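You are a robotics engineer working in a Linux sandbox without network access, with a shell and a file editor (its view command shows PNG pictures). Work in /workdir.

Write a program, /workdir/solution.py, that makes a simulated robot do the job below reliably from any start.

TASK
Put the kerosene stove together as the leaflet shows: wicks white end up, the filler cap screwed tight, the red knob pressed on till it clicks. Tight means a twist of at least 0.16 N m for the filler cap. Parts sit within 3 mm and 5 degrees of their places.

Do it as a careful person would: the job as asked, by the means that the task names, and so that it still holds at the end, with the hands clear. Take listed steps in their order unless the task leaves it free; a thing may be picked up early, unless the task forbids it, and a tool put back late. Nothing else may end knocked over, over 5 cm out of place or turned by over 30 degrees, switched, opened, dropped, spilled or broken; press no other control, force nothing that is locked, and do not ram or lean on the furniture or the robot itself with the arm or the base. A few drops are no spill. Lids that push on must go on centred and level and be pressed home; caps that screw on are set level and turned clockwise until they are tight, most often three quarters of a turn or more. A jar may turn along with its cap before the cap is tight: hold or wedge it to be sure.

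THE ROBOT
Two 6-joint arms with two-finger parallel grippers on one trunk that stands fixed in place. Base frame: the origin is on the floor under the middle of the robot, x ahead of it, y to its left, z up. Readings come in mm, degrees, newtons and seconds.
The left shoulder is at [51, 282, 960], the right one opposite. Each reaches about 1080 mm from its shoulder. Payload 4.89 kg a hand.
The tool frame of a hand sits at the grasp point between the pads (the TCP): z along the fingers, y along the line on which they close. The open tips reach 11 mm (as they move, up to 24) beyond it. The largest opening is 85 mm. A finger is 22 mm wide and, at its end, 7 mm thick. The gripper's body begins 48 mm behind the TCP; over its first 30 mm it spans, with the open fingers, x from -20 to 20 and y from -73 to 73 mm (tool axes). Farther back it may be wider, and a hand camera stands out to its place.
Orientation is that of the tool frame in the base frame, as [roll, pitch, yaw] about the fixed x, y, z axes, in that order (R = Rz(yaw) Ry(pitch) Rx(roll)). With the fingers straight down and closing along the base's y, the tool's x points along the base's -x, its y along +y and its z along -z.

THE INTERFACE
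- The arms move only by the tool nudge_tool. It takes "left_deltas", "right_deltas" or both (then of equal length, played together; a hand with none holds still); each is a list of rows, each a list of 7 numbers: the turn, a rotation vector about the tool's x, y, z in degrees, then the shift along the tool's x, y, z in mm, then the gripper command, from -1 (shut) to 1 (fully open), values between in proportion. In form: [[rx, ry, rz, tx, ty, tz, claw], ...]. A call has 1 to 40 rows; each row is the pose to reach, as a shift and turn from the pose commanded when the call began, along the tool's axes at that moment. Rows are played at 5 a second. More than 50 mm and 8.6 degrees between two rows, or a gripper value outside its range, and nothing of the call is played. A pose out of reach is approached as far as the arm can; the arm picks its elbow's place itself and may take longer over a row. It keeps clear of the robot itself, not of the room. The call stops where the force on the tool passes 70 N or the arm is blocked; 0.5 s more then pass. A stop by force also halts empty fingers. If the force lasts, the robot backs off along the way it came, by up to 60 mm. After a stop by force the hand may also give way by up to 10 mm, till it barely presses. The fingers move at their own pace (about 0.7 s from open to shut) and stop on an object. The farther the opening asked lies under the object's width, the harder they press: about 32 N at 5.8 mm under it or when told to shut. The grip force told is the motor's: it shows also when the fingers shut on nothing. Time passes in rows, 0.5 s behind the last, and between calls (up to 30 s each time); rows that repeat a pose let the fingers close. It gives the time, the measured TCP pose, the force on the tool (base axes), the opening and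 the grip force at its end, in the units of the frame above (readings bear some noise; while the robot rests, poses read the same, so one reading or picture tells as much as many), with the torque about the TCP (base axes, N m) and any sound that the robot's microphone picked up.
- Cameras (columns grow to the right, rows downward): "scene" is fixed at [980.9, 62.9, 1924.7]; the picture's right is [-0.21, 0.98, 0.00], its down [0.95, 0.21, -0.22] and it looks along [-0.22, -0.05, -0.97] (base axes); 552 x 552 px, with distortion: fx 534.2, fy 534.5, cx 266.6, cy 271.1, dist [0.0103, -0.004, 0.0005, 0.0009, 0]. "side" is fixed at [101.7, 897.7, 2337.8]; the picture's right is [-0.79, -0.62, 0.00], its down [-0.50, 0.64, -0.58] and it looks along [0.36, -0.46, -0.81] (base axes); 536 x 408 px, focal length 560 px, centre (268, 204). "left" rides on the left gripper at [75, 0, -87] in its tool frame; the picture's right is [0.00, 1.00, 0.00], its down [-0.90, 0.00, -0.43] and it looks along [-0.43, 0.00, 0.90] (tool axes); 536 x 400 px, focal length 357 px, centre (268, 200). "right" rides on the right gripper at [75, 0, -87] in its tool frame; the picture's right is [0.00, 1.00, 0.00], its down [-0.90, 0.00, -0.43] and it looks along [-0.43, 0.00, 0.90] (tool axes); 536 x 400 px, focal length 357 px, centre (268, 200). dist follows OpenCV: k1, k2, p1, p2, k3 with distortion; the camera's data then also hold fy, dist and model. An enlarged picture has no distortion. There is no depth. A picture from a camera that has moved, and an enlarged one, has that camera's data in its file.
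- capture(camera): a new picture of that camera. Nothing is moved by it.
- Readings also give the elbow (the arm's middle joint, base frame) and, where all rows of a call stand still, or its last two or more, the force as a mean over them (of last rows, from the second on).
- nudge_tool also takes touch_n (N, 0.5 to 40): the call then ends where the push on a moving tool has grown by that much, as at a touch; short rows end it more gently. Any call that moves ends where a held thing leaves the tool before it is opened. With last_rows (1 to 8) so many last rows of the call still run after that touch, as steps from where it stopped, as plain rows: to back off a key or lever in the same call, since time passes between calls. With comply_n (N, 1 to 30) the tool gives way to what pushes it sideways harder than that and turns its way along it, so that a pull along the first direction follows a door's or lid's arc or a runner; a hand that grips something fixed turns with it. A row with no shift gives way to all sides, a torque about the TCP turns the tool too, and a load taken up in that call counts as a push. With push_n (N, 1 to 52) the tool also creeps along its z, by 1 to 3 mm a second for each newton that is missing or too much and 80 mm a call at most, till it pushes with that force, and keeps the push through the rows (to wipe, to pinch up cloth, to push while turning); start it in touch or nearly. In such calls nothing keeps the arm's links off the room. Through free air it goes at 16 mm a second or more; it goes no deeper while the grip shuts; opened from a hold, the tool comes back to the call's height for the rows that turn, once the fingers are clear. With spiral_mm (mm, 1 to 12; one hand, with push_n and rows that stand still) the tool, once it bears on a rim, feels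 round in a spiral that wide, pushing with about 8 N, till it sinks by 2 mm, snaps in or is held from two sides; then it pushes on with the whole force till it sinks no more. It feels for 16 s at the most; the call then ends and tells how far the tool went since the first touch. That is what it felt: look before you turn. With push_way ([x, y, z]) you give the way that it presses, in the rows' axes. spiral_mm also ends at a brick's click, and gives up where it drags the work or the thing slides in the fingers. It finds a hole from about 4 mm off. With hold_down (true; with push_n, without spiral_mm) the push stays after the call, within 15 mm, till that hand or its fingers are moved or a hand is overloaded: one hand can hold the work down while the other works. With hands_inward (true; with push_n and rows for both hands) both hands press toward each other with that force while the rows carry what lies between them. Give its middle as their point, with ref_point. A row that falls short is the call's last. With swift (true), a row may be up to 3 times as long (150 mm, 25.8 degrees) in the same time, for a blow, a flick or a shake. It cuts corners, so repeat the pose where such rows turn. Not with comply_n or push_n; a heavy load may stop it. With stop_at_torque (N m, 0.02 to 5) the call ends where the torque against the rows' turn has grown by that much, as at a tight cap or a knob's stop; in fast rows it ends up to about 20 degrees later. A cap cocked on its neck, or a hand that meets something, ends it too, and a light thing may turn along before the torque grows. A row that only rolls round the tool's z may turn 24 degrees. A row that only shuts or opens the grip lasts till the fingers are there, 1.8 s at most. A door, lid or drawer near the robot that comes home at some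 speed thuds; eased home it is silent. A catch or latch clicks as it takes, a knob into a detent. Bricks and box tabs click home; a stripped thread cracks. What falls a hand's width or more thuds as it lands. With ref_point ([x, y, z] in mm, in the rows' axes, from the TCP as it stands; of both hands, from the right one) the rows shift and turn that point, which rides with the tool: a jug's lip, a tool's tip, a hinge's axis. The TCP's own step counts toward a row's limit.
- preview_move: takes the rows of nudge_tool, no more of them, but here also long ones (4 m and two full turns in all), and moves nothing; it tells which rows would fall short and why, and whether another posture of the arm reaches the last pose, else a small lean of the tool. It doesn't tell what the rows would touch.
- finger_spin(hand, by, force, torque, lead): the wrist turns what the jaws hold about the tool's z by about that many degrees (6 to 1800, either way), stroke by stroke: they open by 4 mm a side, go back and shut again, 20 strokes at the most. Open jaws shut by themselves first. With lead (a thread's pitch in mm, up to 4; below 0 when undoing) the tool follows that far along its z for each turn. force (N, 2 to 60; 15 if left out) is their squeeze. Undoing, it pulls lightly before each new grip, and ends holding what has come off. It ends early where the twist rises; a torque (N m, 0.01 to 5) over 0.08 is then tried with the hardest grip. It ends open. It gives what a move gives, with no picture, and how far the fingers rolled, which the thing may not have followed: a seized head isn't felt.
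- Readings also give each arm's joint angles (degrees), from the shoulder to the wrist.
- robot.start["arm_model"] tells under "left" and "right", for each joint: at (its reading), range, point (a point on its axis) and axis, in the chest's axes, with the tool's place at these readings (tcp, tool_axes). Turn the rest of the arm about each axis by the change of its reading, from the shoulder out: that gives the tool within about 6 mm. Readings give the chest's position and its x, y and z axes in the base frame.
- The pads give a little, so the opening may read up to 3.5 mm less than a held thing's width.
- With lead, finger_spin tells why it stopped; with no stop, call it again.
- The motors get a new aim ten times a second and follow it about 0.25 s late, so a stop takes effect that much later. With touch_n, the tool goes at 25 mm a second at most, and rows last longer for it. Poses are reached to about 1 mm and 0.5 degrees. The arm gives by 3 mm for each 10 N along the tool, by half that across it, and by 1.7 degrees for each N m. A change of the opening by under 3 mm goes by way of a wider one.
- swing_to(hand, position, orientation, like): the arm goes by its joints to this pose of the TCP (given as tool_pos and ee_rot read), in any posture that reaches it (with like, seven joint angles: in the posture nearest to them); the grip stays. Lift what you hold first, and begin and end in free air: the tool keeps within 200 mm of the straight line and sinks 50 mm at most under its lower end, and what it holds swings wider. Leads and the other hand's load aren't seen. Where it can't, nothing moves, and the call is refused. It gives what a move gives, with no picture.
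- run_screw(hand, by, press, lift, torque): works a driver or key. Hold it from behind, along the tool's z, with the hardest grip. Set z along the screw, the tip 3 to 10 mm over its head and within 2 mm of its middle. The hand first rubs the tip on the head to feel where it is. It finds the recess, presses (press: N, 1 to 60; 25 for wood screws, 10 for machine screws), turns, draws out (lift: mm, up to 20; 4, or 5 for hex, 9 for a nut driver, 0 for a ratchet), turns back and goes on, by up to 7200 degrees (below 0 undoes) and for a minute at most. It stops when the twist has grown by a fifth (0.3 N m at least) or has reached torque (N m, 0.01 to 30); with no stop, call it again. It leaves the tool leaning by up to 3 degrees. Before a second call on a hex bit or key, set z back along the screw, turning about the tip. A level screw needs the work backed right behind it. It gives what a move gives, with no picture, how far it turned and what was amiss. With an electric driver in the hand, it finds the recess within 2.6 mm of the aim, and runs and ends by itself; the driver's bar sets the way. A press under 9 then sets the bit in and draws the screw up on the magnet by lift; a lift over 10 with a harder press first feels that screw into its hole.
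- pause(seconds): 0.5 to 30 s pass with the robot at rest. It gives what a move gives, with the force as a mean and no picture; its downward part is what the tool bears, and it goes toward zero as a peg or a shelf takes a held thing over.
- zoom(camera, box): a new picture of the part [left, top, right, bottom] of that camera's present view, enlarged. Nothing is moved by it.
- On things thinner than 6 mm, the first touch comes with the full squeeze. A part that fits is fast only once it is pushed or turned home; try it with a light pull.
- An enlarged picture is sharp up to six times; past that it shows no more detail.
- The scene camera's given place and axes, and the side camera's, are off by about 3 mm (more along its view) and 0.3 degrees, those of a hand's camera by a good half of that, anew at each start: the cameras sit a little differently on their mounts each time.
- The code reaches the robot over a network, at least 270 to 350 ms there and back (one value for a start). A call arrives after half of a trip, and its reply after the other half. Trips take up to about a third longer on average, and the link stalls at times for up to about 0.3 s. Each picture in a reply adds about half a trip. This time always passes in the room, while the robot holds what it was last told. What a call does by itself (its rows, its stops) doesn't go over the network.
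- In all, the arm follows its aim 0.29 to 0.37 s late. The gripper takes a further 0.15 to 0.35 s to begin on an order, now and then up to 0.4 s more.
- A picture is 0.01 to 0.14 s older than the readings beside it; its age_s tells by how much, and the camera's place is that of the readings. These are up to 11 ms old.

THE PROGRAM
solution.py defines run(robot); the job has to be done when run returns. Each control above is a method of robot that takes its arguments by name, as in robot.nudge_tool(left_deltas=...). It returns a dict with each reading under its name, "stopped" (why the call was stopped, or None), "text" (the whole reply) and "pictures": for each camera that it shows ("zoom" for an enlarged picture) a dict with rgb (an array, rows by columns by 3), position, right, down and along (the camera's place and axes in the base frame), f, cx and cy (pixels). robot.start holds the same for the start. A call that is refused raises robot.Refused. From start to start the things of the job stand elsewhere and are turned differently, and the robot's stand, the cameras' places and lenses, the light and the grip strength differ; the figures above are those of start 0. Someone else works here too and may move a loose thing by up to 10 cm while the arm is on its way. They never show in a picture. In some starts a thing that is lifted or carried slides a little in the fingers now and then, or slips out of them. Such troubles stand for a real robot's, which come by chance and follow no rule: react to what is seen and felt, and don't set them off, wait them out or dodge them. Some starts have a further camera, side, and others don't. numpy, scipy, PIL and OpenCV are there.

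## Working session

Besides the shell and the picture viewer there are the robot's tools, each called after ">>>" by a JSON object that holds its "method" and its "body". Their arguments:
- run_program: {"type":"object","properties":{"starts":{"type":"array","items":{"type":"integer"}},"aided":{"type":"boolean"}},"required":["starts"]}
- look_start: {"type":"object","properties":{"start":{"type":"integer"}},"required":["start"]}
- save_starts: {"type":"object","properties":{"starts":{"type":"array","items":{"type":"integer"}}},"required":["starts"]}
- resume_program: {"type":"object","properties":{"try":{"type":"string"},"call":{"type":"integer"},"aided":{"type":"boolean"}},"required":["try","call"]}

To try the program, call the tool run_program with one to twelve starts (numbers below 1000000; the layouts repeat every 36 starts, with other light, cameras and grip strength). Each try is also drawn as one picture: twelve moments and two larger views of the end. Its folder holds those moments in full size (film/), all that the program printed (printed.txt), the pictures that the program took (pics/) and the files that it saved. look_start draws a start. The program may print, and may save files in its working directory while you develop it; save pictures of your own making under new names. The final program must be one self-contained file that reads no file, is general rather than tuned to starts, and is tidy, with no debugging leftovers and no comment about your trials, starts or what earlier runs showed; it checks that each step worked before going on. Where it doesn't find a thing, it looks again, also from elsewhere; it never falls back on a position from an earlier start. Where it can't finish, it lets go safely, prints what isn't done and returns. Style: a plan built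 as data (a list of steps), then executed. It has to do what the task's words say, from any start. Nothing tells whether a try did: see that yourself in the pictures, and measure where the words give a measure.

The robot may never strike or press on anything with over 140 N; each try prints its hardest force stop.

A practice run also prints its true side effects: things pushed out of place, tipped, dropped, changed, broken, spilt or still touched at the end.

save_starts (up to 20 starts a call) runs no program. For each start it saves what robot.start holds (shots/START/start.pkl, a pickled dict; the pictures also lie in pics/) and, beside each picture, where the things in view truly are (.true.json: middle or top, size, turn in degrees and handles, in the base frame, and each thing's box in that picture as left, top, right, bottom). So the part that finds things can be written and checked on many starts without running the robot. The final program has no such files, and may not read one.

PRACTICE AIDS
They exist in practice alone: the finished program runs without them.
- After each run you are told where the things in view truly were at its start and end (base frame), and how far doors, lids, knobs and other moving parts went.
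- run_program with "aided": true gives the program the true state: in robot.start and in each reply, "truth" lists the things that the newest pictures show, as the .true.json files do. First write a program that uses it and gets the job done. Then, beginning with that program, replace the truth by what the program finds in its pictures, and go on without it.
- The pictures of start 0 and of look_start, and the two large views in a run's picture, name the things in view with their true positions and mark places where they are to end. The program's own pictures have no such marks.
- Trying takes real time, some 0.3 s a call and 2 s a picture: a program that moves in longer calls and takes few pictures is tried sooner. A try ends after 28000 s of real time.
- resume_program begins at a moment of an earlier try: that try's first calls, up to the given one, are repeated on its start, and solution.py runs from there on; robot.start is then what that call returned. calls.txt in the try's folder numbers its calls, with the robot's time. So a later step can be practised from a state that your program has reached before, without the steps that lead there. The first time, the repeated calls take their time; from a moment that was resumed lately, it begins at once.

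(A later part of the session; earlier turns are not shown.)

>>> {"method": "run_program", "body": {"starts": [27,278,279,280,281,282,283,284,285,286,287,288]}}

```text
start 27: the program ran to its end; ended at 1192 s after 521 calls; force stops 0; side effects: none; picture: runs/052_start27/film.png
truly, at the start (base frame, mm): stove tank middle [875.0, 93.0, 794.0], turned -92.0 degrees; wick middle [666.0, -60.0, 766.0], turned -97.0 degrees; wick middle [661.0, -96.0, 766.0], turned -97.0 degrees; wick middle [657.0, -132.0, 766.0], turned -97.0 degrees; wick middle [652.0, -168.0, 766.0], turned -97.0 degrees; wick middle [704.0, -65.0, 766.0], turned -97.0 degrees; wick middle [699.0, -101.0, 766.0], turned -97.0 degrees; wick middle [695.0, -137.0, 766.0], turned -97.0 degrees; wick middle [690.0, -172.0, 766.0], turned -97.0 degrees; inner chimney middle [700.0, -422.0, 777.0], turned 166.0 degrees; outer chimney middle [1033.0, -325.0, 787.0], turned 79.0 degrees; heat shield middle [925.0, -136.0, 795.0], turned -89.0 degrees; flame spreader middle [780.0, -304.0, 753.0], turned -1.0 degrees; stove post middle [691.0, 441.0, 818.0], turned -83.0 degrees; stove post middle [696.0, 395.0, 818.0], turned -83.0 degrees; stove post middle [701.0, 349.0, 818.0], turned -83.0 degrees
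truly, at the end (base frame, mm): stove tank middle [768.0, 110.0, 794.0], turned -91.0 degrees; wick middle [732.0, 95.0, 846.0], turned -114.0 degrees; wick middle [752.0, 74.0, 846.0], turned -58.0 degrees; wick middle [804.0, 124.0, 846.0], turned -100.0 degrees; wick middle [784.0, 146.0, 846.0], turned -61.0 degrees; inner chimney middle [768.0, 109.0, 877.0], turned -155.0 degrees; outer chimney middle [768.0, 109.0, 872.0], turned 80.0 degrees; heat shield middle [768.0, 110.0, 870.0], turned -69.0 degrees; flame spreader middle [768.0, 108.0, 920.0], turned 28.0 degrees; stove post middle [697.0, 183.0, 888.0], turned -115.0 degrees; stove post middle [841.0, 181.0, 888.0], turned -101.0 degrees; stove post middle [839.0, 36.0, 888.0], turned -111.0 degrees; stove post middle [695.0, 39.0, 888.0], turned -111.0 degrees; pan support middle [768.0, 110.0, 961.0], turned -91.0 degrees; filler cap middle [770.0, 211.0, 826.0], turned -176.0 degrees; wick knob middle [667.0, 112.0, 831.0], turned 155.0 degrees
put wick 5 in: the wick slipped out of the fingers
The stove is put together.

start 278: the program ran to its end; ended at 1087 s after 478 calls; force stops 0; side effects: none; picture: runs/052_start278/film.png
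truly, at the start (base frame, mm): stove tank middle [844.0, 99.0, 794.0], turned -90.0 degrees; wick middle [782.0, -78.0, 766.0], turned -92.0 degrees; wick middle [781.0, -114.0, 766.0], turned -92.0 degrees; wick middle [780.0, -150.0, 766.0], turned -92.0 degrees; wick middle [779.0, -186.0, 766.0], turned -92.0 degrees; wick middle [820.0, -79.0, 766.0], turned -92.0 degrees; wick middle [819.0, -115.0, 766.0], turned -92.0 degrees; wick middle [818.0, -151.0, 766.0], turned -92.0 degrees; wick middle [817.0, -187.0, 766.0], turned -92.0 degrees; inner chimney middle [744.0, -391.0, 777.0], turned -165.0 degrees; outer chimney middle [927.0, -346.0, 787.0], turned 95.0 degrees; heat shield middle [949.0, -143.0, 795.0], turned -102.0 degrees; flame spreader middle [801.0, -258.0, 753.0], turned -99.0 degrees; stove post middle [674.0, 466.0, 818.0], turned -93.0 degrees; stove post middle [672.0, 420.0, 818.0], turned -93.0 degrees; stove post middle [669.0, 374.0, 818.0], turned -93.0 degrees
truly, at the end (base frame, mm): stove tank middle [746.0, 108.0, 794.0], turned -89.0 degrees; wick middle [711.0, 93.0, 846.0], turned -109.0 degrees; wick middle [732.0, 72.0, 846.0], turned -68.0 degrees; wick middle [762.0, 73.0, 846.0], turned -121.0 degrees; wick middle [782.0, 94.0, 846.0], turned -79.0 degrees; wick middle [782.0, 124.0, 846.0], turned -79.0 degrees; wick middle [760.0, 145.0, 846.0], turned -159.0 degrees; wick middle [730.0, 144.0, 846.0], turned -58.0 degrees; wick middle [711.0, 122.0, 846.0], turned -41.0 degrees; inner chimney middle [747.0, 109.0, 877.0], turned -123.0 degrees; outer chimney middle [746.0, 109.0, 872.0], turned 97.0 degrees; heat shield middle [747.0, 109.0, 870.0], turned -61.0 degrees; flame spreader middle [747.0, 109.0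, 920.0], turned -69.0 degrees; stove post middle [672.0, 179.0, 888.0], turned -118.0 degrees; stove post middle [817.0, 182.0, 888.0], turned -109.0 degrees; stove post middle [820.0, 38.0, 888.0], turned -120.0 degrees
The stove is put together.

start 279: the program ran to its end; ended at 1157 s after 497 calls; force stops 0; side effects: none; picture: runs/052_start279/film.png
truly, at the start (base frame, mm): stove tank middle [875.0, 93.0, 794.0], turned -92.0 degrees; wick middle [666.0, -60.0, 766.0], turned -97.0 degrees; wick middle [661.0, -96.0, 766.0], turned -97.0 degrees; wick middle [657.0, -132.0, 766.0], turned -97.0 degrees; wick middle [652.0, -168.0, 766.0], turned -97.0 degrees; wick middle [704.0, -65.0, 766.0], turned -97.0 degrees; wick middle [699.0, -101.0, 766.0], turned -97.0 degrees; wick middle [695.0, -137.0, 766.0], turned -97.0 degrees; wick middle [690.0, -172.0, 766.0], turned -97.0 degrees; inner chimney middle [700.0, -422.0, 777.0], turned 166.0 degrees; outer chimney middle [1033.0, -325.0, 787.0], turned 79.0 degrees; heat shield middle [925.0, -136.0, 795.0], turned -89.0 degrees; flame spreader middle [780.0, -304.0, 753.0], turned -1.0 degrees; stove post middle [691.0, 441.0, 818.0], turned -83.0 degrees; stove post middle [696.0, 395.0, 818.0], turned -83.0 degrees; stove post middle [701.0, 349.0, 818.0], turned -83.0 degrees
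truly, at the end (base frame, mm): stove tank middle [758.0, 116.0, 794.0], turned -91.0 degrees; wick middle [722.0, 102.0, 846.0], turned -111.0 degrees; wick middle [743.0, 80.0, 846.0], turned -59.0 degrees; wick middle [794.0, 130.0, 846.0], turned -100.0 degrees; wick middle [773.0, 151.0, 846.0], turned -60.0 degrees; inner chimney middle [758.0, 115.0, 877.0], turned -156.0 degrees; outer chimney middle [757.0, 117.0, 872.0], turned 116.0 degrees; heat shield middle [758.0, 115.0, 870.0], turned -70.0 degrees; flame spreader middle [758.0, 116.0, 920.0], turned 28.0 degrees; stove post middle [686.0, 189.0, 888.0], turned -111.0 degrees; stove post middle [831.0, 187.0, 888.0], turned -99.0 degrees; stove post middle [829.0, 43.0, 888.0], turned -99.0 degrees; stove post middle [685.0, 44.0, 888.0], turned -110.0 degrees; pan support middle [758.0, 115.0, 961.0], turned -91.0 degrees; filler cap middle [759.0, 217.0, 826.0], turned 128.0 degrees; wick knob middle [657.0, 117.0, 831.0], turned 156.0 degrees
The stove is put together.

start 280: the program ran to its end; ended at 987 s after 451 calls; force stops 0; side effects: none; picture: runs/052_start280/film.png
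truly, at the start (base frame, mm): stove tank middle [768.0, 39.0, 794.0], turned 0.0 degrees; wick middle [694.0, -130.0, 766.0], turned -105.0 degrees; wick middle [684.0, -165.0, 766.0], turned -105.0 degrees; wick middle [674.0, -200.0, 766.0], turned -105.0 degrees; wick middle [665.0, -234.0, 766.0], turned -105.0 degrees; wick middle [730.0, -141.0, 766.0], turned -105.0 degrees; wick middle [721.0, -175.0, 766.0], turned -105.0 degrees; wick middle [711.0, -210.0, 766.0], turned -105.0 degrees; wick middle [701.0, -245.0, 766.0], turned -105.0 degrees; inner chimney middle [829.0, -337.0, 777.0], turned 153.0 degrees; outer chimney middle [1005.0, -432.0, 787.0], turned 45.0 degrees; heat shield middle [1021.0, -228.0, 795.0], turned 74.0 degrees; flame spreader middle [843.0, -239.0, 753.0], turned -71.0 degrees; stove post middle [670.0, 443.0, 818.0], turned -94.0 degrees; stove post middle [668.0, 397.0, 818.0], turned -94.0 degrees; stove post middle [665.0, 351.0, 818.0], turned -94.0 degrees
truly, at the end (base frame, mm): stove tank middle [768.0, 38.0, 794.0], turned 0.0 degrees; wick middle [804.0, 53.0, 846.0], turned -81.0 degrees; wick middle [783.0, 74.0, 846.0], turned -128.0 degrees; wick middle [732.0, 24.0, 846.0], turned -82.0 degrees; wick middle [753.0, 2.0, 846.0], turned -120.0 degrees; inner chimney middle [768.0, 39.0, 877.0], turned 172.0 degrees; outer chimney middle [768.0, 39.0, 872.0], turned 85.0 degrees; heat shield middle [768.0, 38.0, 870.0], turned 104.0 degrees; flame spreader middle [767.0, 40.0, 920.0], turned -53.0 degrees; stove post middle [695.0, -33.0, 888.0], turned -139.0 degrees; stove post middle [696.0, 111.0, 888.0], turned -110.0 degrees; stove post middle [841.0, 110.0, 888.0], turned -111.0 degrees; stove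 post middle [840.0, -34.0, 888.0], turned -121.0 degrees; pan support middle [768.0, 38.0, 961.0], turned -90.0 degrees; filler cap middle [667.0, 39.0, 826.0], turned -30.0 degrees; wick knob middle [767.0, -63.0, 831.0], turned 173.0 degrees
screw the filler cap on: the filler cap slipped out of the fingers
The stove is put together.

start 281: the program ran to its end; ended at 1132 s after 472 calls; force stops 0; side effects: none; picture: runs/052_start281/film.png
truly, at the start (base frame, mm): stove tank middle [862.0, -24.0, 794.0], turned -95.0 degrees; wick middle [718.0, -290.0, 766.0], turned -84.0 degrees; wick middle [722.0, -326.0, 766.0], turned -84.0 degrees; wick middle [726.0, -362.0, 766.0], turned -84.0 degrees; wick middle [729.0, -397.0, 766.0], turned -84.0 degrees; wick middle [756.0, -286.0, 766.0], turned -84.0 degrees; wick middle [760.0, -322.0, 766.0], turned -84.0 degrees; wick middle [763.0, -358.0, 766.0], turned -84.0 degrees; wick middle [767.0, -393.0, 766.0], turned -84.0 degrees; inner chimney middle [734.0, -585.0, 777.0], turned 123.0 degrees; outer chimney middle [1025.0, -501.0, 787.0], turned 172.0 degrees; heat shield middle [1091.0, -197.0, 795.0], turned 92.0 degrees; flame spreader middle [649.0, -160.0, 753.0], turned 41.0 degrees; stove post middle [692.0, 351.0, 818.0], turned -101.0 degrees; stove post middle [683.0, 306.0, 818.0], turned -101.0 degrees; stove post middle [674.0, 261.0, 818.0], turned -101.0 degrees
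truly, at the end (base frame, mm): stove tank middle [817.0, 15.0, 794.0], turned -95.0 degrees; wick middle [780.0, 3.0, 846.0], turned -14.0 degrees; wick middle [799.0, -20.0, 846.0], turned -53.0 degrees; wick middle [854.0, 27.0, 846.0], turned -15.0 degrees; wick middle [851.0, -4.0, 846.0], turned -34.0 degrees; wick middle [835.0, 50.0, 846.0], turned -64.0 degrees; inner chimney middle [817.0, 14.0, 877.0], turned 178.0 degrees; outer chimney middle [817.0, 16.0, 872.0], turned -163.0 degrees; heat shield middle [818.0, 15.0, 870.0], turned 106.0 degrees; flame spreader middle [818.0, 13.0, 920.0], turned 56.0 degrees; stove post middle [751.0, 93.0, 888.0], turned -119.0 degrees; stove post middle [895.0, 81.0, 888.0], turned -115.0 degrees; stove post middle [883.0, -63.0, 888.0], turned -125.0 degrees; stove post middle [739.0, -51.0, 888.0], turned -115.0 degrees; pan support middle [817.0, 14.0, 961.0], turned 175.0 degrees; filler cap middle [825.0, 115.0, 826.0], turned 62.0 degrees
The stove is put together.

start 282: the program ran to its end; ended at 1136 s after 485 calls; force stops 0; side effects: none; picture: runs/052_start282/film.png
truly, at the start (base frame, mm): stove tank middle [896.0, 63.0, 794.0], turned -96.0 degrees; wick middle [715.0, -176.0, 766.0], turned -94.0 degrees; wick middle [712.0, -212.0, 766.0], turned -94.0 degrees; wick middle [710.0, -248.0, 766.0], turned -94.0 degrees; wick middle [708.0, -284.0, 766.0], turned -94.0 degrees; wick middle [753.0, -179.0, 766.0], turned -94.0 degrees; wick middle [750.0, -215.0, 766.0], turned -94.0 degrees; wick middle [748.0, -251.0, 766.0], turned -94.0 degrees; wick middle [745.0, -287.0, 766.0], turned -94.0 degrees; inner chimney middle [733.0, -448.0, 777.0], turned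 -171.0 degrees; outer chimney middle [1053.0, -394.0, 787.0], turned -97.0 degrees; heat shield middle [1061.0, -187.0, 795.0], turned 107.0 degrees; flame spreader middle [862.0, -321.0, 753.0], turned 161.0 degrees; stove post middle [738.0, 416.0, 818.0], turned -99.0 degrees; stove post middle [730.0, 371.0, 818.0], turned -99.0 degrees; stove post middle [723.0, 326.0, 818.0], turned -99.0 degrees
truly, at the end (base frame, mm): stove tank middle [772.0, 71.0, 794.0], turned -93.0 degrees; wick middle [735.0, 58.0, 846.0], turned -114.0 degrees; wick middle [755.0, 35.0, 846.0], turned -153.0 degrees; wick middle [809.0, 84.0, 846.0], turned -85.0 degrees; wick middle [788.0, 106.0, 846.0], turned -154.0 degrees; inner chimney middle [773.0, 71.0, 877.0], turned -135.0 degrees; outer chimney middle [773.0, 71.0, 872.0], turned -68.0 degrees; heat shield middle [771.0, 71.0, 870.0], turned 135.0 degrees; flame spreader middle [772.0, 72.0, 920.0], turned -171.0 degrees; stove post middle [704.0, 147.0, 888.0], turned -123.0 degrees; stove post middle [848.0, 139.0, 888.0], turned -122.0 degrees; stove post middle [840.0, -5.0, 888.0], turned -124.0 degrees; stove post middle [696.0, 3.0, 888.0], turned -124.0 degrees; pan support middle [773.0, 71.0, 961.0], turned 87.0 degrees; filler cap middle [777.0, 172.0, 826.0], turned 153.0 degrees; wick knob middle [671.0, 76.0, 831.0], turned -3.0 degrees
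set the flame spreader on: the flame spreader slipped out of the fingers
The stove is put together.

start 283: the program ran to its end; ended at 1065 s after 461 calls; force stops 0; side effects: none; picture: runs/052_start283/film.png
truly, at the start (base frame, mm): stove tank middle [918.0, 137.0, 794.0], turned -5.0 degrees; wick middle [725.0, -36.0, 766.0], turned -94.0 degrees; wick middle [723.0, -72.0, 766.0], turned -94.0 degrees; wick middle [721.0, -108.0, 766.0], turned -94.0 degrees; wick middle [718.0, -144.0, 766.0], turned -94.0 degrees; wick middle [763.0, -38.0, 766.0], turned -94.0 degrees; wick middle [761.0, -74.0, 766.0], turned -94.0 degrees; wick middle [759.0, -110.0, 766.0], turned -94.0 degrees; wick middle [756.0, -146.0, 766.0], turned -94.0 degrees; inner chimney middle [792.0, -262.0, 777.0], turned 4.0 degrees; outer chimney middle [929.0, -329.0, 787.0], turned 91.0 degrees; heat shield middle [891.0, -130.0, 795.0], turned -93.0 degrees; flame spreader middle [798.0, -381.0, 753.0], turned -8.0 degrees; stove post middle [686.0, 412.0, 818.0], turned -85.0 degrees; stove post middle [690.0, 366.0, 818.0], turned -85.0 degrees; stove post middle [694.0, 321.0, 818.0], turned -85.0 degrees
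truly, at the end (base frame, mm): stove tank middle [872.0, 107.0, 794.0], turned -4.0 degrees; wick middle [884.0, 70.0, 846.0], turned -63.0 degrees; wick middle [907.0, 89.0, 846.0], turned -33.0 degrees; wick middle [859.0, 144.0, 846.0], turned -54.0 degrees; wick middle [837.0, 124.0, 846.0], turned -24.0 degrees; inner chimney middle [872.0, 107.0, 877.0], turned 30.0 degrees; outer chimney middle [871.0, 107.0, 872.0], turned 125.0 degrees; heat shield middle [872.0, 107.0, 870.0], turned -77.0 degrees; flame spreader middle [871.0, 108.0, 920.0], turned 30.0 degrees; stove post middle [795.0, 40.0, 888.0], turned -114.0 degrees; stove post middle [805.0, 184.0, 888.0], turned -94.0 degrees; stove post middle [949.0, 174.0, 888.0], turned -94.0 degrees; stove post middle [938.0, 30.0, 888.0], turned -104.0 degrees; pan support middle [872.0, 107.0, 961.0], turned 176.0 degrees; filler cap middle [771.0, 114.0, 826.0], turned -51.0 degrees; wick knob middle [865.0, 6.0, 831.0], turned 179.0 degrees
The stove is put together.

start 284: the program ran to its end; ended at 307 s after 210 calls; force stops 0; side effects: none; picture: runs/052_start284/film.png
truly, at the start (base frame, mm): stove tank middle [837.0, 99.0, 794.0], turned -86.0 degrees; wick middle [725.0, -80.0, 766.0], turned -94.0 degrees; wick middle [723.0, -116.0, 766.0], turned -94.0 degrees; wick middle [720.0, -152.0, 766.0], turned -94.0 degrees; wick middle [718.0, -188.0, 766.0], turned -94.0 degrees; wick middle [763.0, -83.0, 766.0], turned -94.0 degrees; wick middle [761.0, -119.0, 766.0], turned -94.0 degrees; wick middle [758.0, -155.0, 766.0], turned -94.0 degrees; wick middle [756.0, -191.0, 766.0], turned -94.0 degrees; inner chimney middle [920.0, -277.0, 777.0], turned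 88.0 degrees; outer chimney middle [1074.0, -300.0, 787.0], turned -88.0 degrees; heat shield middle [892.0, -139.0, 795.0], turned -79.0 degrees; flame spreader middle [721.0, -375.0, 753.0], turned 163.0 degrees; stove post middle [701.0, 558.0, 818.0], turned -94.0 degrees; stove post middle [697.0, 512.0, 818.0], turned -94.0 degrees; stove post middle [694.0, 466.0, 818.0], turned -94.0 degrees
truly, at the end (base frame, mm): stove tank middle [837.0, 99.0, 794.0], turned -86.0 degrees; wick middle [720.0, -152.0, 766.0], turned -94.0 degrees; wick middle [718.0, -188.0, 766.0], turned -94.0 degrees; wick middle [758.0, -155.0, 766.0], turned -94.0 degrees; wick middle [756.0, -191.0, 766.0], turned -94.0 degrees; inner chimney middle [920.0, -277.0, 777.0], turned 88.0 degrees; outer chimney middle [1074.0, -300.0, 787.0], turned -88.0 degrees; heat shield middle [892.0, -139.0, 795.0], turned -79.0 degrees; flame spreader middle [721.0, -375.0, 753.0], turned 163.0 degrees; stove post middle [701.0, 558.0, 818.0], turned -94.0 degrees; stove post middle [697.0, 512.0, 818.0], turned -94.0 degrees; stove post middle [694.0, 466.0, 818.0], turned -94.0 degrees; stove post middle [690.0, 420.0, 818.0], turned -94.0 degrees; pan support middle [907.0, 431.0, 751.0], turned 15.0 degrees; filler cap middle [662.0, 158.0, 748.0], turned -20.0 degrees; wick knob middle [691.0, -273.0, 753.0], turned 25.0 degrees
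press the red knob on: the red knob slipped out of the fingers
press the red knob on: the red knob is not where it was expected
press the red knob on: the red knob is not where it was expected
press the red knob on: the red knob is not where it was expected
press the red knob on: the red knob is not where it was expected
press the red knob on: the red knob is not where it was expected
press the red knob on: the red knob is not where it was expected
press the red knob on: the red knob is not where it was expected
press the red knob on: the red knob is not where it was expected
press the red knob on: the red knob is not where it was expected
press the red knob on: the red knob is not where it was expected
press the red knob on: the red knob is not where it was expected
Not done: press the red knob on; screw the filler cap on; bring the tank within reach; put wick 1 in; put wick 2 in; put wick 3 in; put wick 4 in; put wick 5 in; put wick 6 in; put wick 7 in; put wick 8 in; set the inner chimney on; set the flame spreader on; set the outer chimney on; set the heat shield on; put post 1 in; put post 2 in; put post 3 in; put post 4 in; lay the pan support on; take the hands away

start 285: the program ran to its end; ended at 1461 s after 575 calls; force stops 0; side effects: none; picture: runs/052_start285/film.png
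truly, at the start (base frame, mm): stove tank middle [885.0, -9.0, 794.0], turned -86.0 degrees; wick middle [660.0, -215.0, 766.0], turned -57.0 degrees; wick middle [680.0, -245.0, 766.0], turned -57.0 degrees; wick middle [700.0, -275.0, 766.0], turned -57.0 degrees; wick middle [720.0, -305.0, 766.0], turned -57.0 degrees; wick middle [692.0, -194.0, 766.0], turned -57.0 degrees; wick middle [712.0, -224.0, 766.0], turned -57.0 degrees; wick middle [732.0, -254.0, 766.0], turned -57.0 degrees; wick middle [752.0, -284.0, 766.0], turned -57.0 degrees; inner chimney middle [688.0, -484.0, 777.0], turned -157.0 degrees; outer chimney middle [1041.0, -429.0, 787.0], turned 133.0 degrees; heat shield middle [878.0, -243.0, 795.0], turned -89.0 degrees; flame spreader middle [675.0, -40.0, 753.0], turned -81.0 degrees; stove post middle [701.0, 427.0, 818.0], turned -104.0 degrees; stove post middle [690.0, 383.0, 818.0], turned -104.0 degrees; stove post middle [679.0, 338.0, 818.0], turned -104.0 degrees
truly, at the end (base frame, mm): stove tank middle [856.0, 20.0, 794.0], turned -86.0 degrees; wick middle [821.0, 3.0, 846.0], turned -12.0 degrees; wick middle [891.0, 37.0, 846.0], turned 14.0 degrees; wick middle [839.0, 55.0, 846.0], turned -26.0 degrees; wick middle [843.0, -17.0, 846.0], turned -66.0 degrees; wick middle [868.0, 57.0, 846.0], turned -66.0 degrees; inner chimney middle [855.0, 20.0, 877.0], turned 89.0 degrees; outer chimney middle [855.0, 20.0, 872.0], turned 177.0 degrees; heat shield middle [856.0, 20.0, 870.0], turned -68.0 degrees; flame spreader middle [855.0, 20.0, 920.0], turned -66.0 degrees; stove post middle [779.0, 88.0, 888.0], turned -130.0 degrees; stove post middle [923.0, 97.0, 888.0], turned -126.0 degrees; stove post middle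 [932.0, -47.0, 888.0], turned -126.0 degrees; stove post middle [788.0, -56.0, 888.0], turned -126.0 degrees; pan support middle [855.0, 21.0, 961.0], turned -87.0 degrees; filler cap middle [849.0, 121.0, 826.0], turned 176.0 degrees
set the inner chimney on: the inner chimney slipped out of the fingers
set the inner chimney on: the inner chimney slipped out of the fingers
set the heat shield on: the heat shield is not where it was expected
The stove is put together.

start 286: the program ran to its end; ended at 980 s after 440 calls; force stops 0; side effects: none; picture: runs/052_start286/film.png
truly, at the start (base frame, mm): stove tank middle [846.0, -62.0, 794.0], turned -95.0 degrees; wick middle [681.0, -233.0, 766.0], turned -87.0 degrees; wick middle [683.0, -269.0, 766.0], turned -87.0 degrees; wick middle [685.0, -305.0, 766.0], turned -87.0 degrees; wick middle [687.0, -341.0, 766.0], turned -87.0 degrees; wick middle [719.0, -231.0, 766.0], turned -87.0 degrees; wick middle [721.0, -267.0, 766.0], turned -87.0 degrees; wick middle [723.0, -303.0, 766.0], turned -87.0 degrees; wick middle [725.0, -338.0, 766.0], turned -87.0 degrees; inner chimney middle [806.0, -264.0, 777.0], turned 177.0 degrees; outer chimney middle [861.0, -484.0, 787.0], turned 0.0 degrees; heat shield middle [956.0, -313.0, 795.0], turned 79.0 degrees; flame spreader middle [751.0, -468.0, 753.0], turned 27.0 degrees; stove post middle [661.0, 348.0, 818.0], turned -84.0 degrees; stove post middle [666.0, 303.0, 818.0], turned -84.0 degrees; stove post middle [670.0, 257.0, 818.0], turned -84.0 degrees
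truly, at the end (base frame, mm): stove tank middle [816.0, -21.0, 794.0], turned -94.0 degrees; wick middle [779.0, -34.0, 846.0], turned -75.0 degrees; wick middle [799.0, -56.0, 846.0], turned -104.0 degrees; wick middle [853.0, -9.0, 846.0], turned -12.0 degrees; wick middle [851.0, -39.0, 846.0], turned -74.0 degrees; wick middle [833.0, 14.0, 846.0], turned -63.0 degrees; inner chimney middle [816.0, -21.0, 877.0], turned -167.0 degrees; outer chimney middle [816.0, -20.0, 872.0], turned 55.0 degrees; heat shield middle [816.0, -22.0, 870.0], turned 104.0 degrees; flame spreader middle [816.0, -21.0, 920.0], turned 62.0 degrees; stove post middle [750.0, 56.0, 888.0], turned -104.0 degrees; stove post middle [894.0, 45.0, 888.0], turned -105.0 degrees; stove post middle [883.0, -99.0, 888.0], turned -104.0 degrees; stove post middle [739.0, -88.0, 888.0], turned -104.0 degrees; pan support middle [817.0, -22.0, 961.0], turned -94.0 degrees; filler cap middle [824.0, 79.0, 826.0], turned -148.0 degrees
The stove is put together.

start 287: the program ran to its end; ended at 1051 s after 454 calls; force stops 0; side effects: none; picture: runs/052_start287/film.png
truly, at the start (base frame, mm): stove tank middle [872.0, -9.0, 794.0], turned -89.0 degrees; wick middle [666.0, -175.0, 766.0], turned -93.0 degrees; wick middle [664.0, -211.0, 766.0], turned -93.0 degrees; wick middle [662.0, -247.0, 766.0], turned -93.0 degrees; wick middle [660.0, -283.0, 766.0], turned -93.0 degrees; wick middle [704.0, -177.0, 766.0], turned -93.0 degrees; wick middle [702.0, -213.0, 766.0], turned -93.0 degrees; wick middle [700.0, -249.0, 766.0], turned -93.0 degrees; wick middle [698.0, -285.0, 766.0], turned -93.0 degrees; inner chimney middle [824.0, -437.0, 777.0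], turned -44.0 degrees; outer chimney middle [1050.0, -394.0, 787.0], turned 5.0 degrees; heat shield middle [865.0, -253.0, 795.0], turned -71.0 degrees; flame spreader middle [702.0, -515.0, 753.0], turned 97.0 degrees; stove post middle [681.0, 328.0, 818.0], turned -96.0 degrees; stove post middle [677.0, 282.0, 818.0], turned -96.0 degrees; stove post middle [672.0, 236.0, 818.0], turned -96.0 degrees
truly, at the end (base frame, mm): stove tank middle [841.0, 19.0, 794.0], turned -89.0 degrees; wick middle [806.0, 4.0, 846.0], turned -120.0 degrees; wick middle [827.0, -17.0, 846.0], turned -150.0 degrees; wick middle [857.0, -17.0, 846.0], turned -120.0 degrees; wick middle [877.0, 35.0, 846.0], turned -108.0 degrees; wick middle [856.0, 56.0, 846.0], turned -69.0 degrees; wick middle [826.0, 55.0, 846.0], turned -128.0 degrees; inner chimney middle [841.0, 20.0, 877.0], turned -13.0 degrees; outer chimney middle [842.0, 20.0, 872.0], turned 36.0 degrees; heat shield middle [842.0, 19.0, 870.0], turned -71.0 degrees; flame spreader middle [841.0, 21.0, 920.0], turned 138.0 degrees; stove post middle [768.0, 91.0, 888.0], turned -120.0 degrees; stove post middle [913.0, 92.0, 888.0], turned -110.0 degrees; stove post middle [915.0, -52.0, 888.0], turned -109.0 degrees; stove post middle [770.0, -54.0, 888.0], turned -119.0 degrees; pan support middle [842.0, 20.0, 961.0], turned 1.0 degrees
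The stove is put together.

start 288: the program ran to its end; ended at 1069 s after 480 calls; force stops 0; side effects: none; picture: runs/052_start288/film.png
truly, at the start (base frame, mm): stove tank middle [841.0, 45.0, 794.0], turned -93.0 degrees; wick middle [658.0, -181.0, 766.0], turned -93.0 degrees; wick middle [657.0, -217.0, 766.0], turned -93.0 degrees; wick middle [655.0, -253.0, 766.0], turned -93.0 degrees; wick middle [653.0, -288.0, 766.0], turned -93.0 degrees; wick middle [696.0, -182.0, 766.0], turned -93.0 degrees; wick middle [695.0, -218.0, 766.0], turned -93.0 degrees; wick middle [693.0, -254.0, 766.0], turned -93.0 degrees; wick middle [691.0, -290.0, 766.0], turned -93.0 degrees; inner chimney middle [788.0, -356.0, 777.0], turned 46.0 degrees; outer chimney middle [955.0, -352.0, 787.0], turned -153.0 degrees; heat shield middle [948.0, -183.0, 795.0], turned -88.0 degrees; flame spreader middle [784.0, -260.0, 753.0], turned -93.0 degrees; stove post middle [674.0, 434.0, 818.0], turned -93.0 degrees; stove post middle [672.0, 388.0, 818.0], turned -93.0 degrees; stove post middle [670.0, 342.0, 818.0], turned -93.0 degrees
truly, at the end (base frame, mm): stove tank middle [824.0, 9.0, 794.0], turned -92.0 degrees; wick middle [658.0, -181.0, 766.0], turned -93.0 degrees; wick middle [657.0, -217.0, 766.0], turned -93.0 degrees; wick middle [655.0, -253.0, 766.0], turned -93.0 degrees; wick middle [653.0, -288.0, 766.0], turned -93.0 degrees; wick middle [696.0, -182.0, 766.0], turned -93.0 degrees; wick middle [695.0, -218.0, 766.0], turned -93.0 degrees; wick middle [693.0, -254.0, 766.0], turned -93.0 degrees; wick middle [691.0, -290.0, 766.0], turned -93.0 degrees; inner chimney middle [788.0, -356.0, 777.0], turned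 46.0 degrees; outer chimney middle [955.0, -352.0, 787.0], turned -153.0 degrees; heat shield middle [948.0, -183.0, 795.0], turned -88.0 degrees; flame spreader middle [784.0, -260.0, 753.0], turned -93.0 degrees; stove post middle [674.0, 434.0, 818.0], turned -93.0 degrees; stove post middle [672.0, 388.0, 818.0], turned -93.0 degrees; stove post middle [670.0, 342.0, 818.0], turned -93.0 degrees
bring the tank within reach: the tank is not where it was expected
screw the filler cap on: the filler cap slipped out of the fingers
screw the filler cap on: the filler cap is not where it was expected
screw the filler cap on: the filler cap is not where it was expected
screw the filler cap on: the filler cap is not where it was expected
screw the filler cap on: the filler cap is not where it was expected
screw the filler cap on: the filler cap slipped out of the fingers
screw the filler cap on: the filler cap is not found
Not done: screw the filler cap on; bring the tank within reach; put wick 1 in; put wick 2 in; put wick 3 in; put wick 4 in; put wick 5 in; put wick 6 in; put wick 7 in; put wick 8 in; set the inner chimney on; set the flame spreader on; set the outer chimney on; set the heat shield on; put post 1 in; put post 2 in; put post 3 in; put post 4 in; lay the pan support on; take the hands away
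```

```bash
cd /workdir; for s in 284 288; do echo $s; ls runs/052_start$s/pics | grep png | sed 's/.png//' | head -230 | tr '\n' ' '; done; sed -n 290,365p src/p2_sight.py; sed -n 262,372p src/p1_parts.py
```

```text
284
000_left 000_right 000_scene 000_side 004_scene 005_zoom 006_zoom 007_zoom 008_zoom 009_zoom 011_zoom 012_zoom 013_zoom 014_zoom 015_zoom 018_zoom 021_left 023_left 026_left 029_zoom 034_zoom 037_right 039_right 042_right 044_zoom 048_right 050_right 062_scene 063_zoom 064_zoom 065_zoom 066_zoom 067_zoom 068_zoom 069_zoom 071_zoom 072_zoom 073_zoom 076_right 080_scene 081_zoom 082_zoom 083_zoom 084_zoom 085_zoom 086_zoom 087_zoom 088_zoom 089_zoom 091_zoom 093_right 097_scene 098_zoom 099_zoom 100_zoom 101_zoom 102_zoom 103_zoom 104_zoom 105_zoom 106_zoom 107_zoom 110_right 114_scene 115_zoom 116_zoom 117_zoom 118_zoom 119_zoom 120_zoom 121_zoom 122_zoom 123_zoom 124_zoom 127_right 130_scene 131_zoom 132_zoom 133_zoom 134_zoom 135_zoom 136_zoom 137_zoom 138_zoom 139_zoom 140_zoom 143_right 146_scene 147_zoom 148_zoom 149_zoom 150_zoom 151_zoom 152_zoom 153_zoom 154_zoom 155_zoom 156_zoom 159_right 162_scene 163_zoom 164_zoom 165_zoom 166_zoom 167_zoom 168_zoom 169_zoom 170_zoom 171_zoom 172_zoom 175_right 178_scene 179_zoom 180_zoom 181_zoom 182_zoom 183_zoom 184_zoom 185_zoom 186_zoom 187_zoom 188_zoom 190_right 194_scene 195_zoom 196_zoom 197_zoom 198_zoom 199_zoom 200_zoom 201_zoom 202_zoom 203_zoom 204_zoom 206_right 210_scene 211_zoom 212_zoom 213_zoom 214_zoom 215_zoom 216_zoom 217_zoom 218_zoom 219_zoom 220_zoom 222_right 226_scene 227_zoom 228_zoom 229_zoom 230_zoom 231_zoom 232_zoom 233_zoom 234_zoom 235_zoom 236_zoom 238_right 288
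000_left 000_right 000_scene 000_side 006_scene 007_zoom 008_zoom 009_zoom 010_zoom 011_zoom 013_zoom 014_zoom 015_zoom 016_zoom 017_zoom 020_zoom 023_left 025_left 029_scene 030_zoom 031_zoom 032_zoom 033_zoom 034_zoom 035_zoom 036_zoom 037_zoom 038_zoom 040_zoom 043_zoom 046_left 048_left 051_left 054_zoom 057_left 067_left 073_zoom 076_right 078_right 081_right 083_zoom 086_right 088_right 097_zoom 099_zoom 100_zoom 113_zoom 114_zoom 118_left 121_left 130_scene 131_zoom 132_zoom 133_zoom 134_zoom 135_zoom 136_zoom 137_zoom 138_zoom 139_zoom 142_left 144_left 153_left 155_left 159_scene 160_zoom 161_zoom 162_zoom 163_zoom 164_zoom 165_zoom 166_zoom 167_zoom 168_zoom 170_left 174_scene 175_zoom 176_zoom 177_zoom 178_zoom 179_zoom 180_zoom 181_zoom 182_zoom 183_zoom 185_left 189_scene 190_zoom 191_zoom 192_zoom 193_zoom 194_zoom 195_zoom 196_zoom 197_zoom 198_zoom 200_zoom 202_zoom 205_zoom 207_zoom 210_zoom 212_zoom 215_left 217_left 220_scene 221_zoom 222_zoom 223_zoom 224_zoom 225_zoom 226_zoom 227_zoom 228_zoom 229_zoom 231_zoom 233_zoom 236_zoom 238_zoom 240_zoom 243_zoom 245_left 247_left 262_left 264_left 273_scene 274_zoom 275_zoom 276_zoom 277_zoom 278_zoom 279_zoom 280_zoom 281_zoom 283_zoom 285_zoom 287_zoom 290_zoom 291_zoom 292_zoom 293_zoom 294_zoom 295_zoom 296_zoom 297_zoom 298_zoom 300_zoom 302_zoom 304_zoom 307_zoom 309_zoom 311_zoom 313_zoom 315_zoom 317_zoom 320_zoom 322_zoom 324_zoom 326_zoom 328_zoom 330_zoom 332_zoom 335_zoom 337_zoom 339_zoom 341_zoom 343_zoom 345_zoom 348_zoom 350_zoom 352_zoom 354_zoom 356_zoom 358_zoom 360_zoom 363_zoom 365_zoom 367_zoom 369_zoom 371_zoom 372_zoom 373_zoom 374_zoom 375_zoom 377_zoom 378_zoom 379_zoom 380_zoom 381_zoom 382_zoom 383_zoom 384_zoom 385_zoom 386_zoom 387_zoom 389_zoom 391_zoom 393_zoom 396_zoom 398_zoom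 400_zoom 402_zoom 404_zoom 406_zoom 408_zoom 410_zoom 413_zoom 416_zoom 417_zoom 418_zoom 419_zoom 420_zoom 421_zoom 422_zoom 423_zoom 424_zoom 425_zoom 426_zoom 427_zoom 428_zoom 429_zoom 430_zoom 431_zoom 432_zoom 433_zoom 434_zoom 435_zoom 437_zoom 438_zoom 439_zoom 440_zoom         """How much of the side of a chimney that faces the cameras is dotted, up to 1."""
        dotted, heights = [], np.linspace(8, self.kind.height - 8, 6)[:, None]
        for view in self.views:
            angles = bearing(pose.inverse()(view.camera.p)) + np.linspace(-50, 50, 6)
            points = pose(polar(self.kind.radius, angles, heights).reshape(-1, 3))
            pixels = view.project(points)[self.in_sight(view, points)]
            dotted += list(view.at(view.dotted(view.scale(pose.p)), pixels))
        return sum(dotted) / max(len(dotted), 12)

    def surface(self, pose):
        """How well what is seen within the outline suits the part; from 0.3 on it does."""
        if self.kind in CHIMNEYS:
            return 0.5 * self.perforation(pose)
        return min(self.rod_colour(pose), 0.3) if self.kind in RODS else 0.3

    def hollow_foot(self, pose):
        """How clearly the hole in a part's foot is seen (up to 0.5) or missed (-0.5); 0 if it faces away."""
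        rim, shares = Kind('hole', [], lambda eye: hollow(eye, self.kind.bore)), []
        for view in self.views if self.kind.bore else ():
            match = Match(rim, [view], self.others)
            if match.extent(pose) >= 20:
                fit = match.search([pose], shifts(pose, x=(1.5, 0.5), y=(1.5, 0.5)), pose.p, 0.3)
                shares.append(match.support(match.refine(fit, (1, 1, 1, 0, 0, 0), pose.p, (0.6,))))
        return np.mean(shares or 0.5) - 0.5

    def point_and_foot(self, pose):
        """How clearly the two ends of a post are seen, up to 1."""
        return Match(POST_ENDS, self.views, self.others).support(pose) if self.kind is POST else 0

    def likelihood(self, pose):
        """How well a pose suits the pictures, with what tells the part's ends apart."""
        score = self.support(pose) - self.kind.sunk(pose)
        if self.kind in TUBES:
            return score + 0.5 * np.sign(pose.R[2, 2] - 0.3 * pose.R[0, 2])
        if self.kind in RODS:
            return score + self.rod_colour(pose) + 2 * self.point_and_foot(pose)
        return score + self.hollow_foot(pose) - self.hollow_foot(self.kind.reversed(pose)) + 0.1 * pose.R[2, 2]

    def right_way_round(self, pose):
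        """Fits a part both ways round, and tells which end is its top."""
        options = [pose, self.kind.reversed(pose)]
        return max([self.polish(each, each(self.kind.middle)) for each in options] + options, key=self.likelihood)


class Survey:
    """The table as a picture shows it from above, for finding things by their tints."""
    STEP, BORDER = 2.0, 70

    def __init__(self, view):
        self.view, self.layers = view, {}
        self.logs = np.log(view.rgb.astype(np.float32) + 6)
        self.xs, self.ys = np.arange(420, 1320, self.STEP), np.arange(-860, 800, self.STEP)
        self.grid = np.stack(np.meshgrid(self.xs, self.ys, TABLE, indexing='ij'), -1)[:, :, 0]
        top = self.rectified(0)
        middle = (np.abs(self.grid[..., 0] - 870) < 200) & (np.abs(self.grid[..., 1]) < 480)
        self.colour = np.nanmedian(top[middle], 0)
        self.edge = max(self.near_edge(top[:, np.abs(self.ys - y) < 200]) for y in (-200, 200))

    def rectified(self, z):
        pixels = self.view.project(self.grid + z * UP).astype(np.float32)
        return cv2.remap(self.logs, pixels[..., 0], pixels[..., 1], cv2.INTER_LINEAR,
                         borderValue=(np.nan,) * 3)

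    def near_edge(self, strip):
        """Where the dark floor gives way to the table."""
        rise = np.nan_to_num(strip[4:, :, 1] - strip[:-4, :, 1])
        return self.xs[2:-2][np.median(rise, 1)[self.xs[2:-2] < 800].argmax()]

    def layer(self, tint, z):
        """How strong the tint is at that height, and how much the colour there is the table's."""
        if (tuple(tint), z) not in self.layers:
            logs = np.nan_to_num(self.rectified(z) - self.colour)
            cast = np.hypot(0.6 * (logs[..., 0] - logs[..., 1]), logs[..., 1] - logs[..., 2])
            bare = np.clip(1.7 - cast / 0.1, 0.4, 1) if tint is not GREEN else np.ones_like(cast)
            self.layers[tuple(tint), z] = logs @ tint.astype(np.float32), bare
        return self.layers[tuple(tint), z]

def block_outline(length, width, height):
    def outline(eye):
        corners = np.array([[1, 1], [-1, 1], [-1, -1], [1, -1], [1, 1]]) * [length / 2, width / 2]
        curves = []
        for a, b in zip(corners, corners[1:]):
            z = 0.0 if (eye[:2] - a) @ (a + b) > 0 else height
            curves.append(line([*(0.9 * a + 0.1 * b), z], [*(0.1 * a + 0.9 * b), z], 16))
        return curves
    return outline


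# Tints are weights on the logarithms of red, green and blue; a part stands out from the table by 1.
GREEN, RED, BRASS = np.array([-4, 4, 0]), np.array([1.6, -1.6, 0]), np.array([0, 1.8, -1.8])
WOOD, DARK, SLATE = np.array([3, 0, -3]), np.full(3, -0.7), np.array([0, -6, 6])


def probes(tint, radius, z, beside, heights, count=20):
    """Points on a circle that bear the tint, each with points beside it that show the table."""
    return [(tint, polar(radius, angle, z), [polar(beside, angle, height) for height in heights])
            for angle in np.linspace(0, 360, count, False) + 9]


def tube_probes(tint, radius, height):
    return (probes(tint, radius, height / 2, radius + 5, (0, height), 28)
            + probes(tint, radius, height / 2, radius - 6, (0, height), 10))


def block_probes(length, width, height):
    edge = [(u, v) for u in np.linspace(-1, 1, 6) for v in (-1, 1)]
    edge += [(u, v) for u in (-1, 1) for v in (-0.6, 0, 0.6)]
    return [(WOOD, np.array([u * (length / 2 - 4), v * (width / 2 - 4), height]),
             [np.array([u * (length / 2 + 5), v * (width / 2 + 5), z]) for z in (0, height)])
            for u, v in edge]


@dataclass(frozen=True)
class Grip:
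    """How a part is held."""
    tips: float             # height of the finger tips over its foot
    width: float            # opening while it is held
    approach: float         # opening on the way to it
    release: float          # opening that lets it go
    tilts: tuple            # leans of the tool that may be used
    floor: float = -np.inf  # height over its foot that the corners of the tips must clear
    ahead: float = 0.0      # how far the middle of the pads lies beyond its axis
    aside: float = 0.0      # how far from its axis the pinch lies, along the line of closing
    endwise: bool = False   # whether the fingers close on its two ends


@dataclass(frozen=True, eq=False)
class Kind:
    name: str
    solids: list
    outline: Callable
    probes: list = ()
    symmetry: float = 0.0   # turn after which it looks the same; 0 for round things
    grip: Grip = None
    bore: float = 0.0       # radius of a hole in its foot that tells its two ends apart

    @property
    def radius(self):
        return max(solid.outer + flat(solid.ends()).max() for solid in self.solids)

    @property
    def height(self):
        return max(solid.top for solid in self.solids)

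    @property
    def size(self):
        return max(self.radius, self.height / 2)

    @property
    def middle(self):
        return self.height / 2 * UP

    def points(self):
        return np.vstack([solid.points() for solid in self.solids])

    def sunk(self, pose):
        """Whether it would reach into the table in that pose."""
        return bool(pose(self.points())[:, 2].min() < TABLE - 4)

    def turned(self, pose, turn):
        """The pose after a turn about the part's middle."""
        return Pose(pose(self.middle) - turn @ pose.R @ self.middle, turn @ pose.R)

    def reversed(self, pose):
        """The pose with the part's ends changed round."""
        return self.turned(pose, rotation(180 * pose.R[:, 1]))

    def lying(self, place, heading, lean=90.0):
        """The pose in which it lies on that place with its top towards the heading."""
        upright = standing(place + self.radius * UP - self.middle, heading)
        return self.turned(upright, rotation(polar(lean, heading + 90)))

    def wedged(self, pose):
        """Poses in which it may be stuck askew a little above that one."""
        return [self.turned(pose.shifted(6 * UP), rotation(polar(np.degrees(shift / self.size), heading)))
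                for shift in (9, 18) for heading in range(0, 360, 30)]


def block_kind(name, length, width, height, core):
    """A wooden block: a rounded core, and its four corners."""
    corners = [Solid(9, 0, height, a=np.array([u * (length / 2 - 7), v * (width / 2 - 7), 0]))
               for u, v in product((1, -1), repeat=2)]
    return Kind(name, [core, *corners], block_outline(length, width, height),
                block_probes(length, width, height), 180)


ANY_TILT = (0, 8, 15, 22, 29, 36, 43, 50)
```

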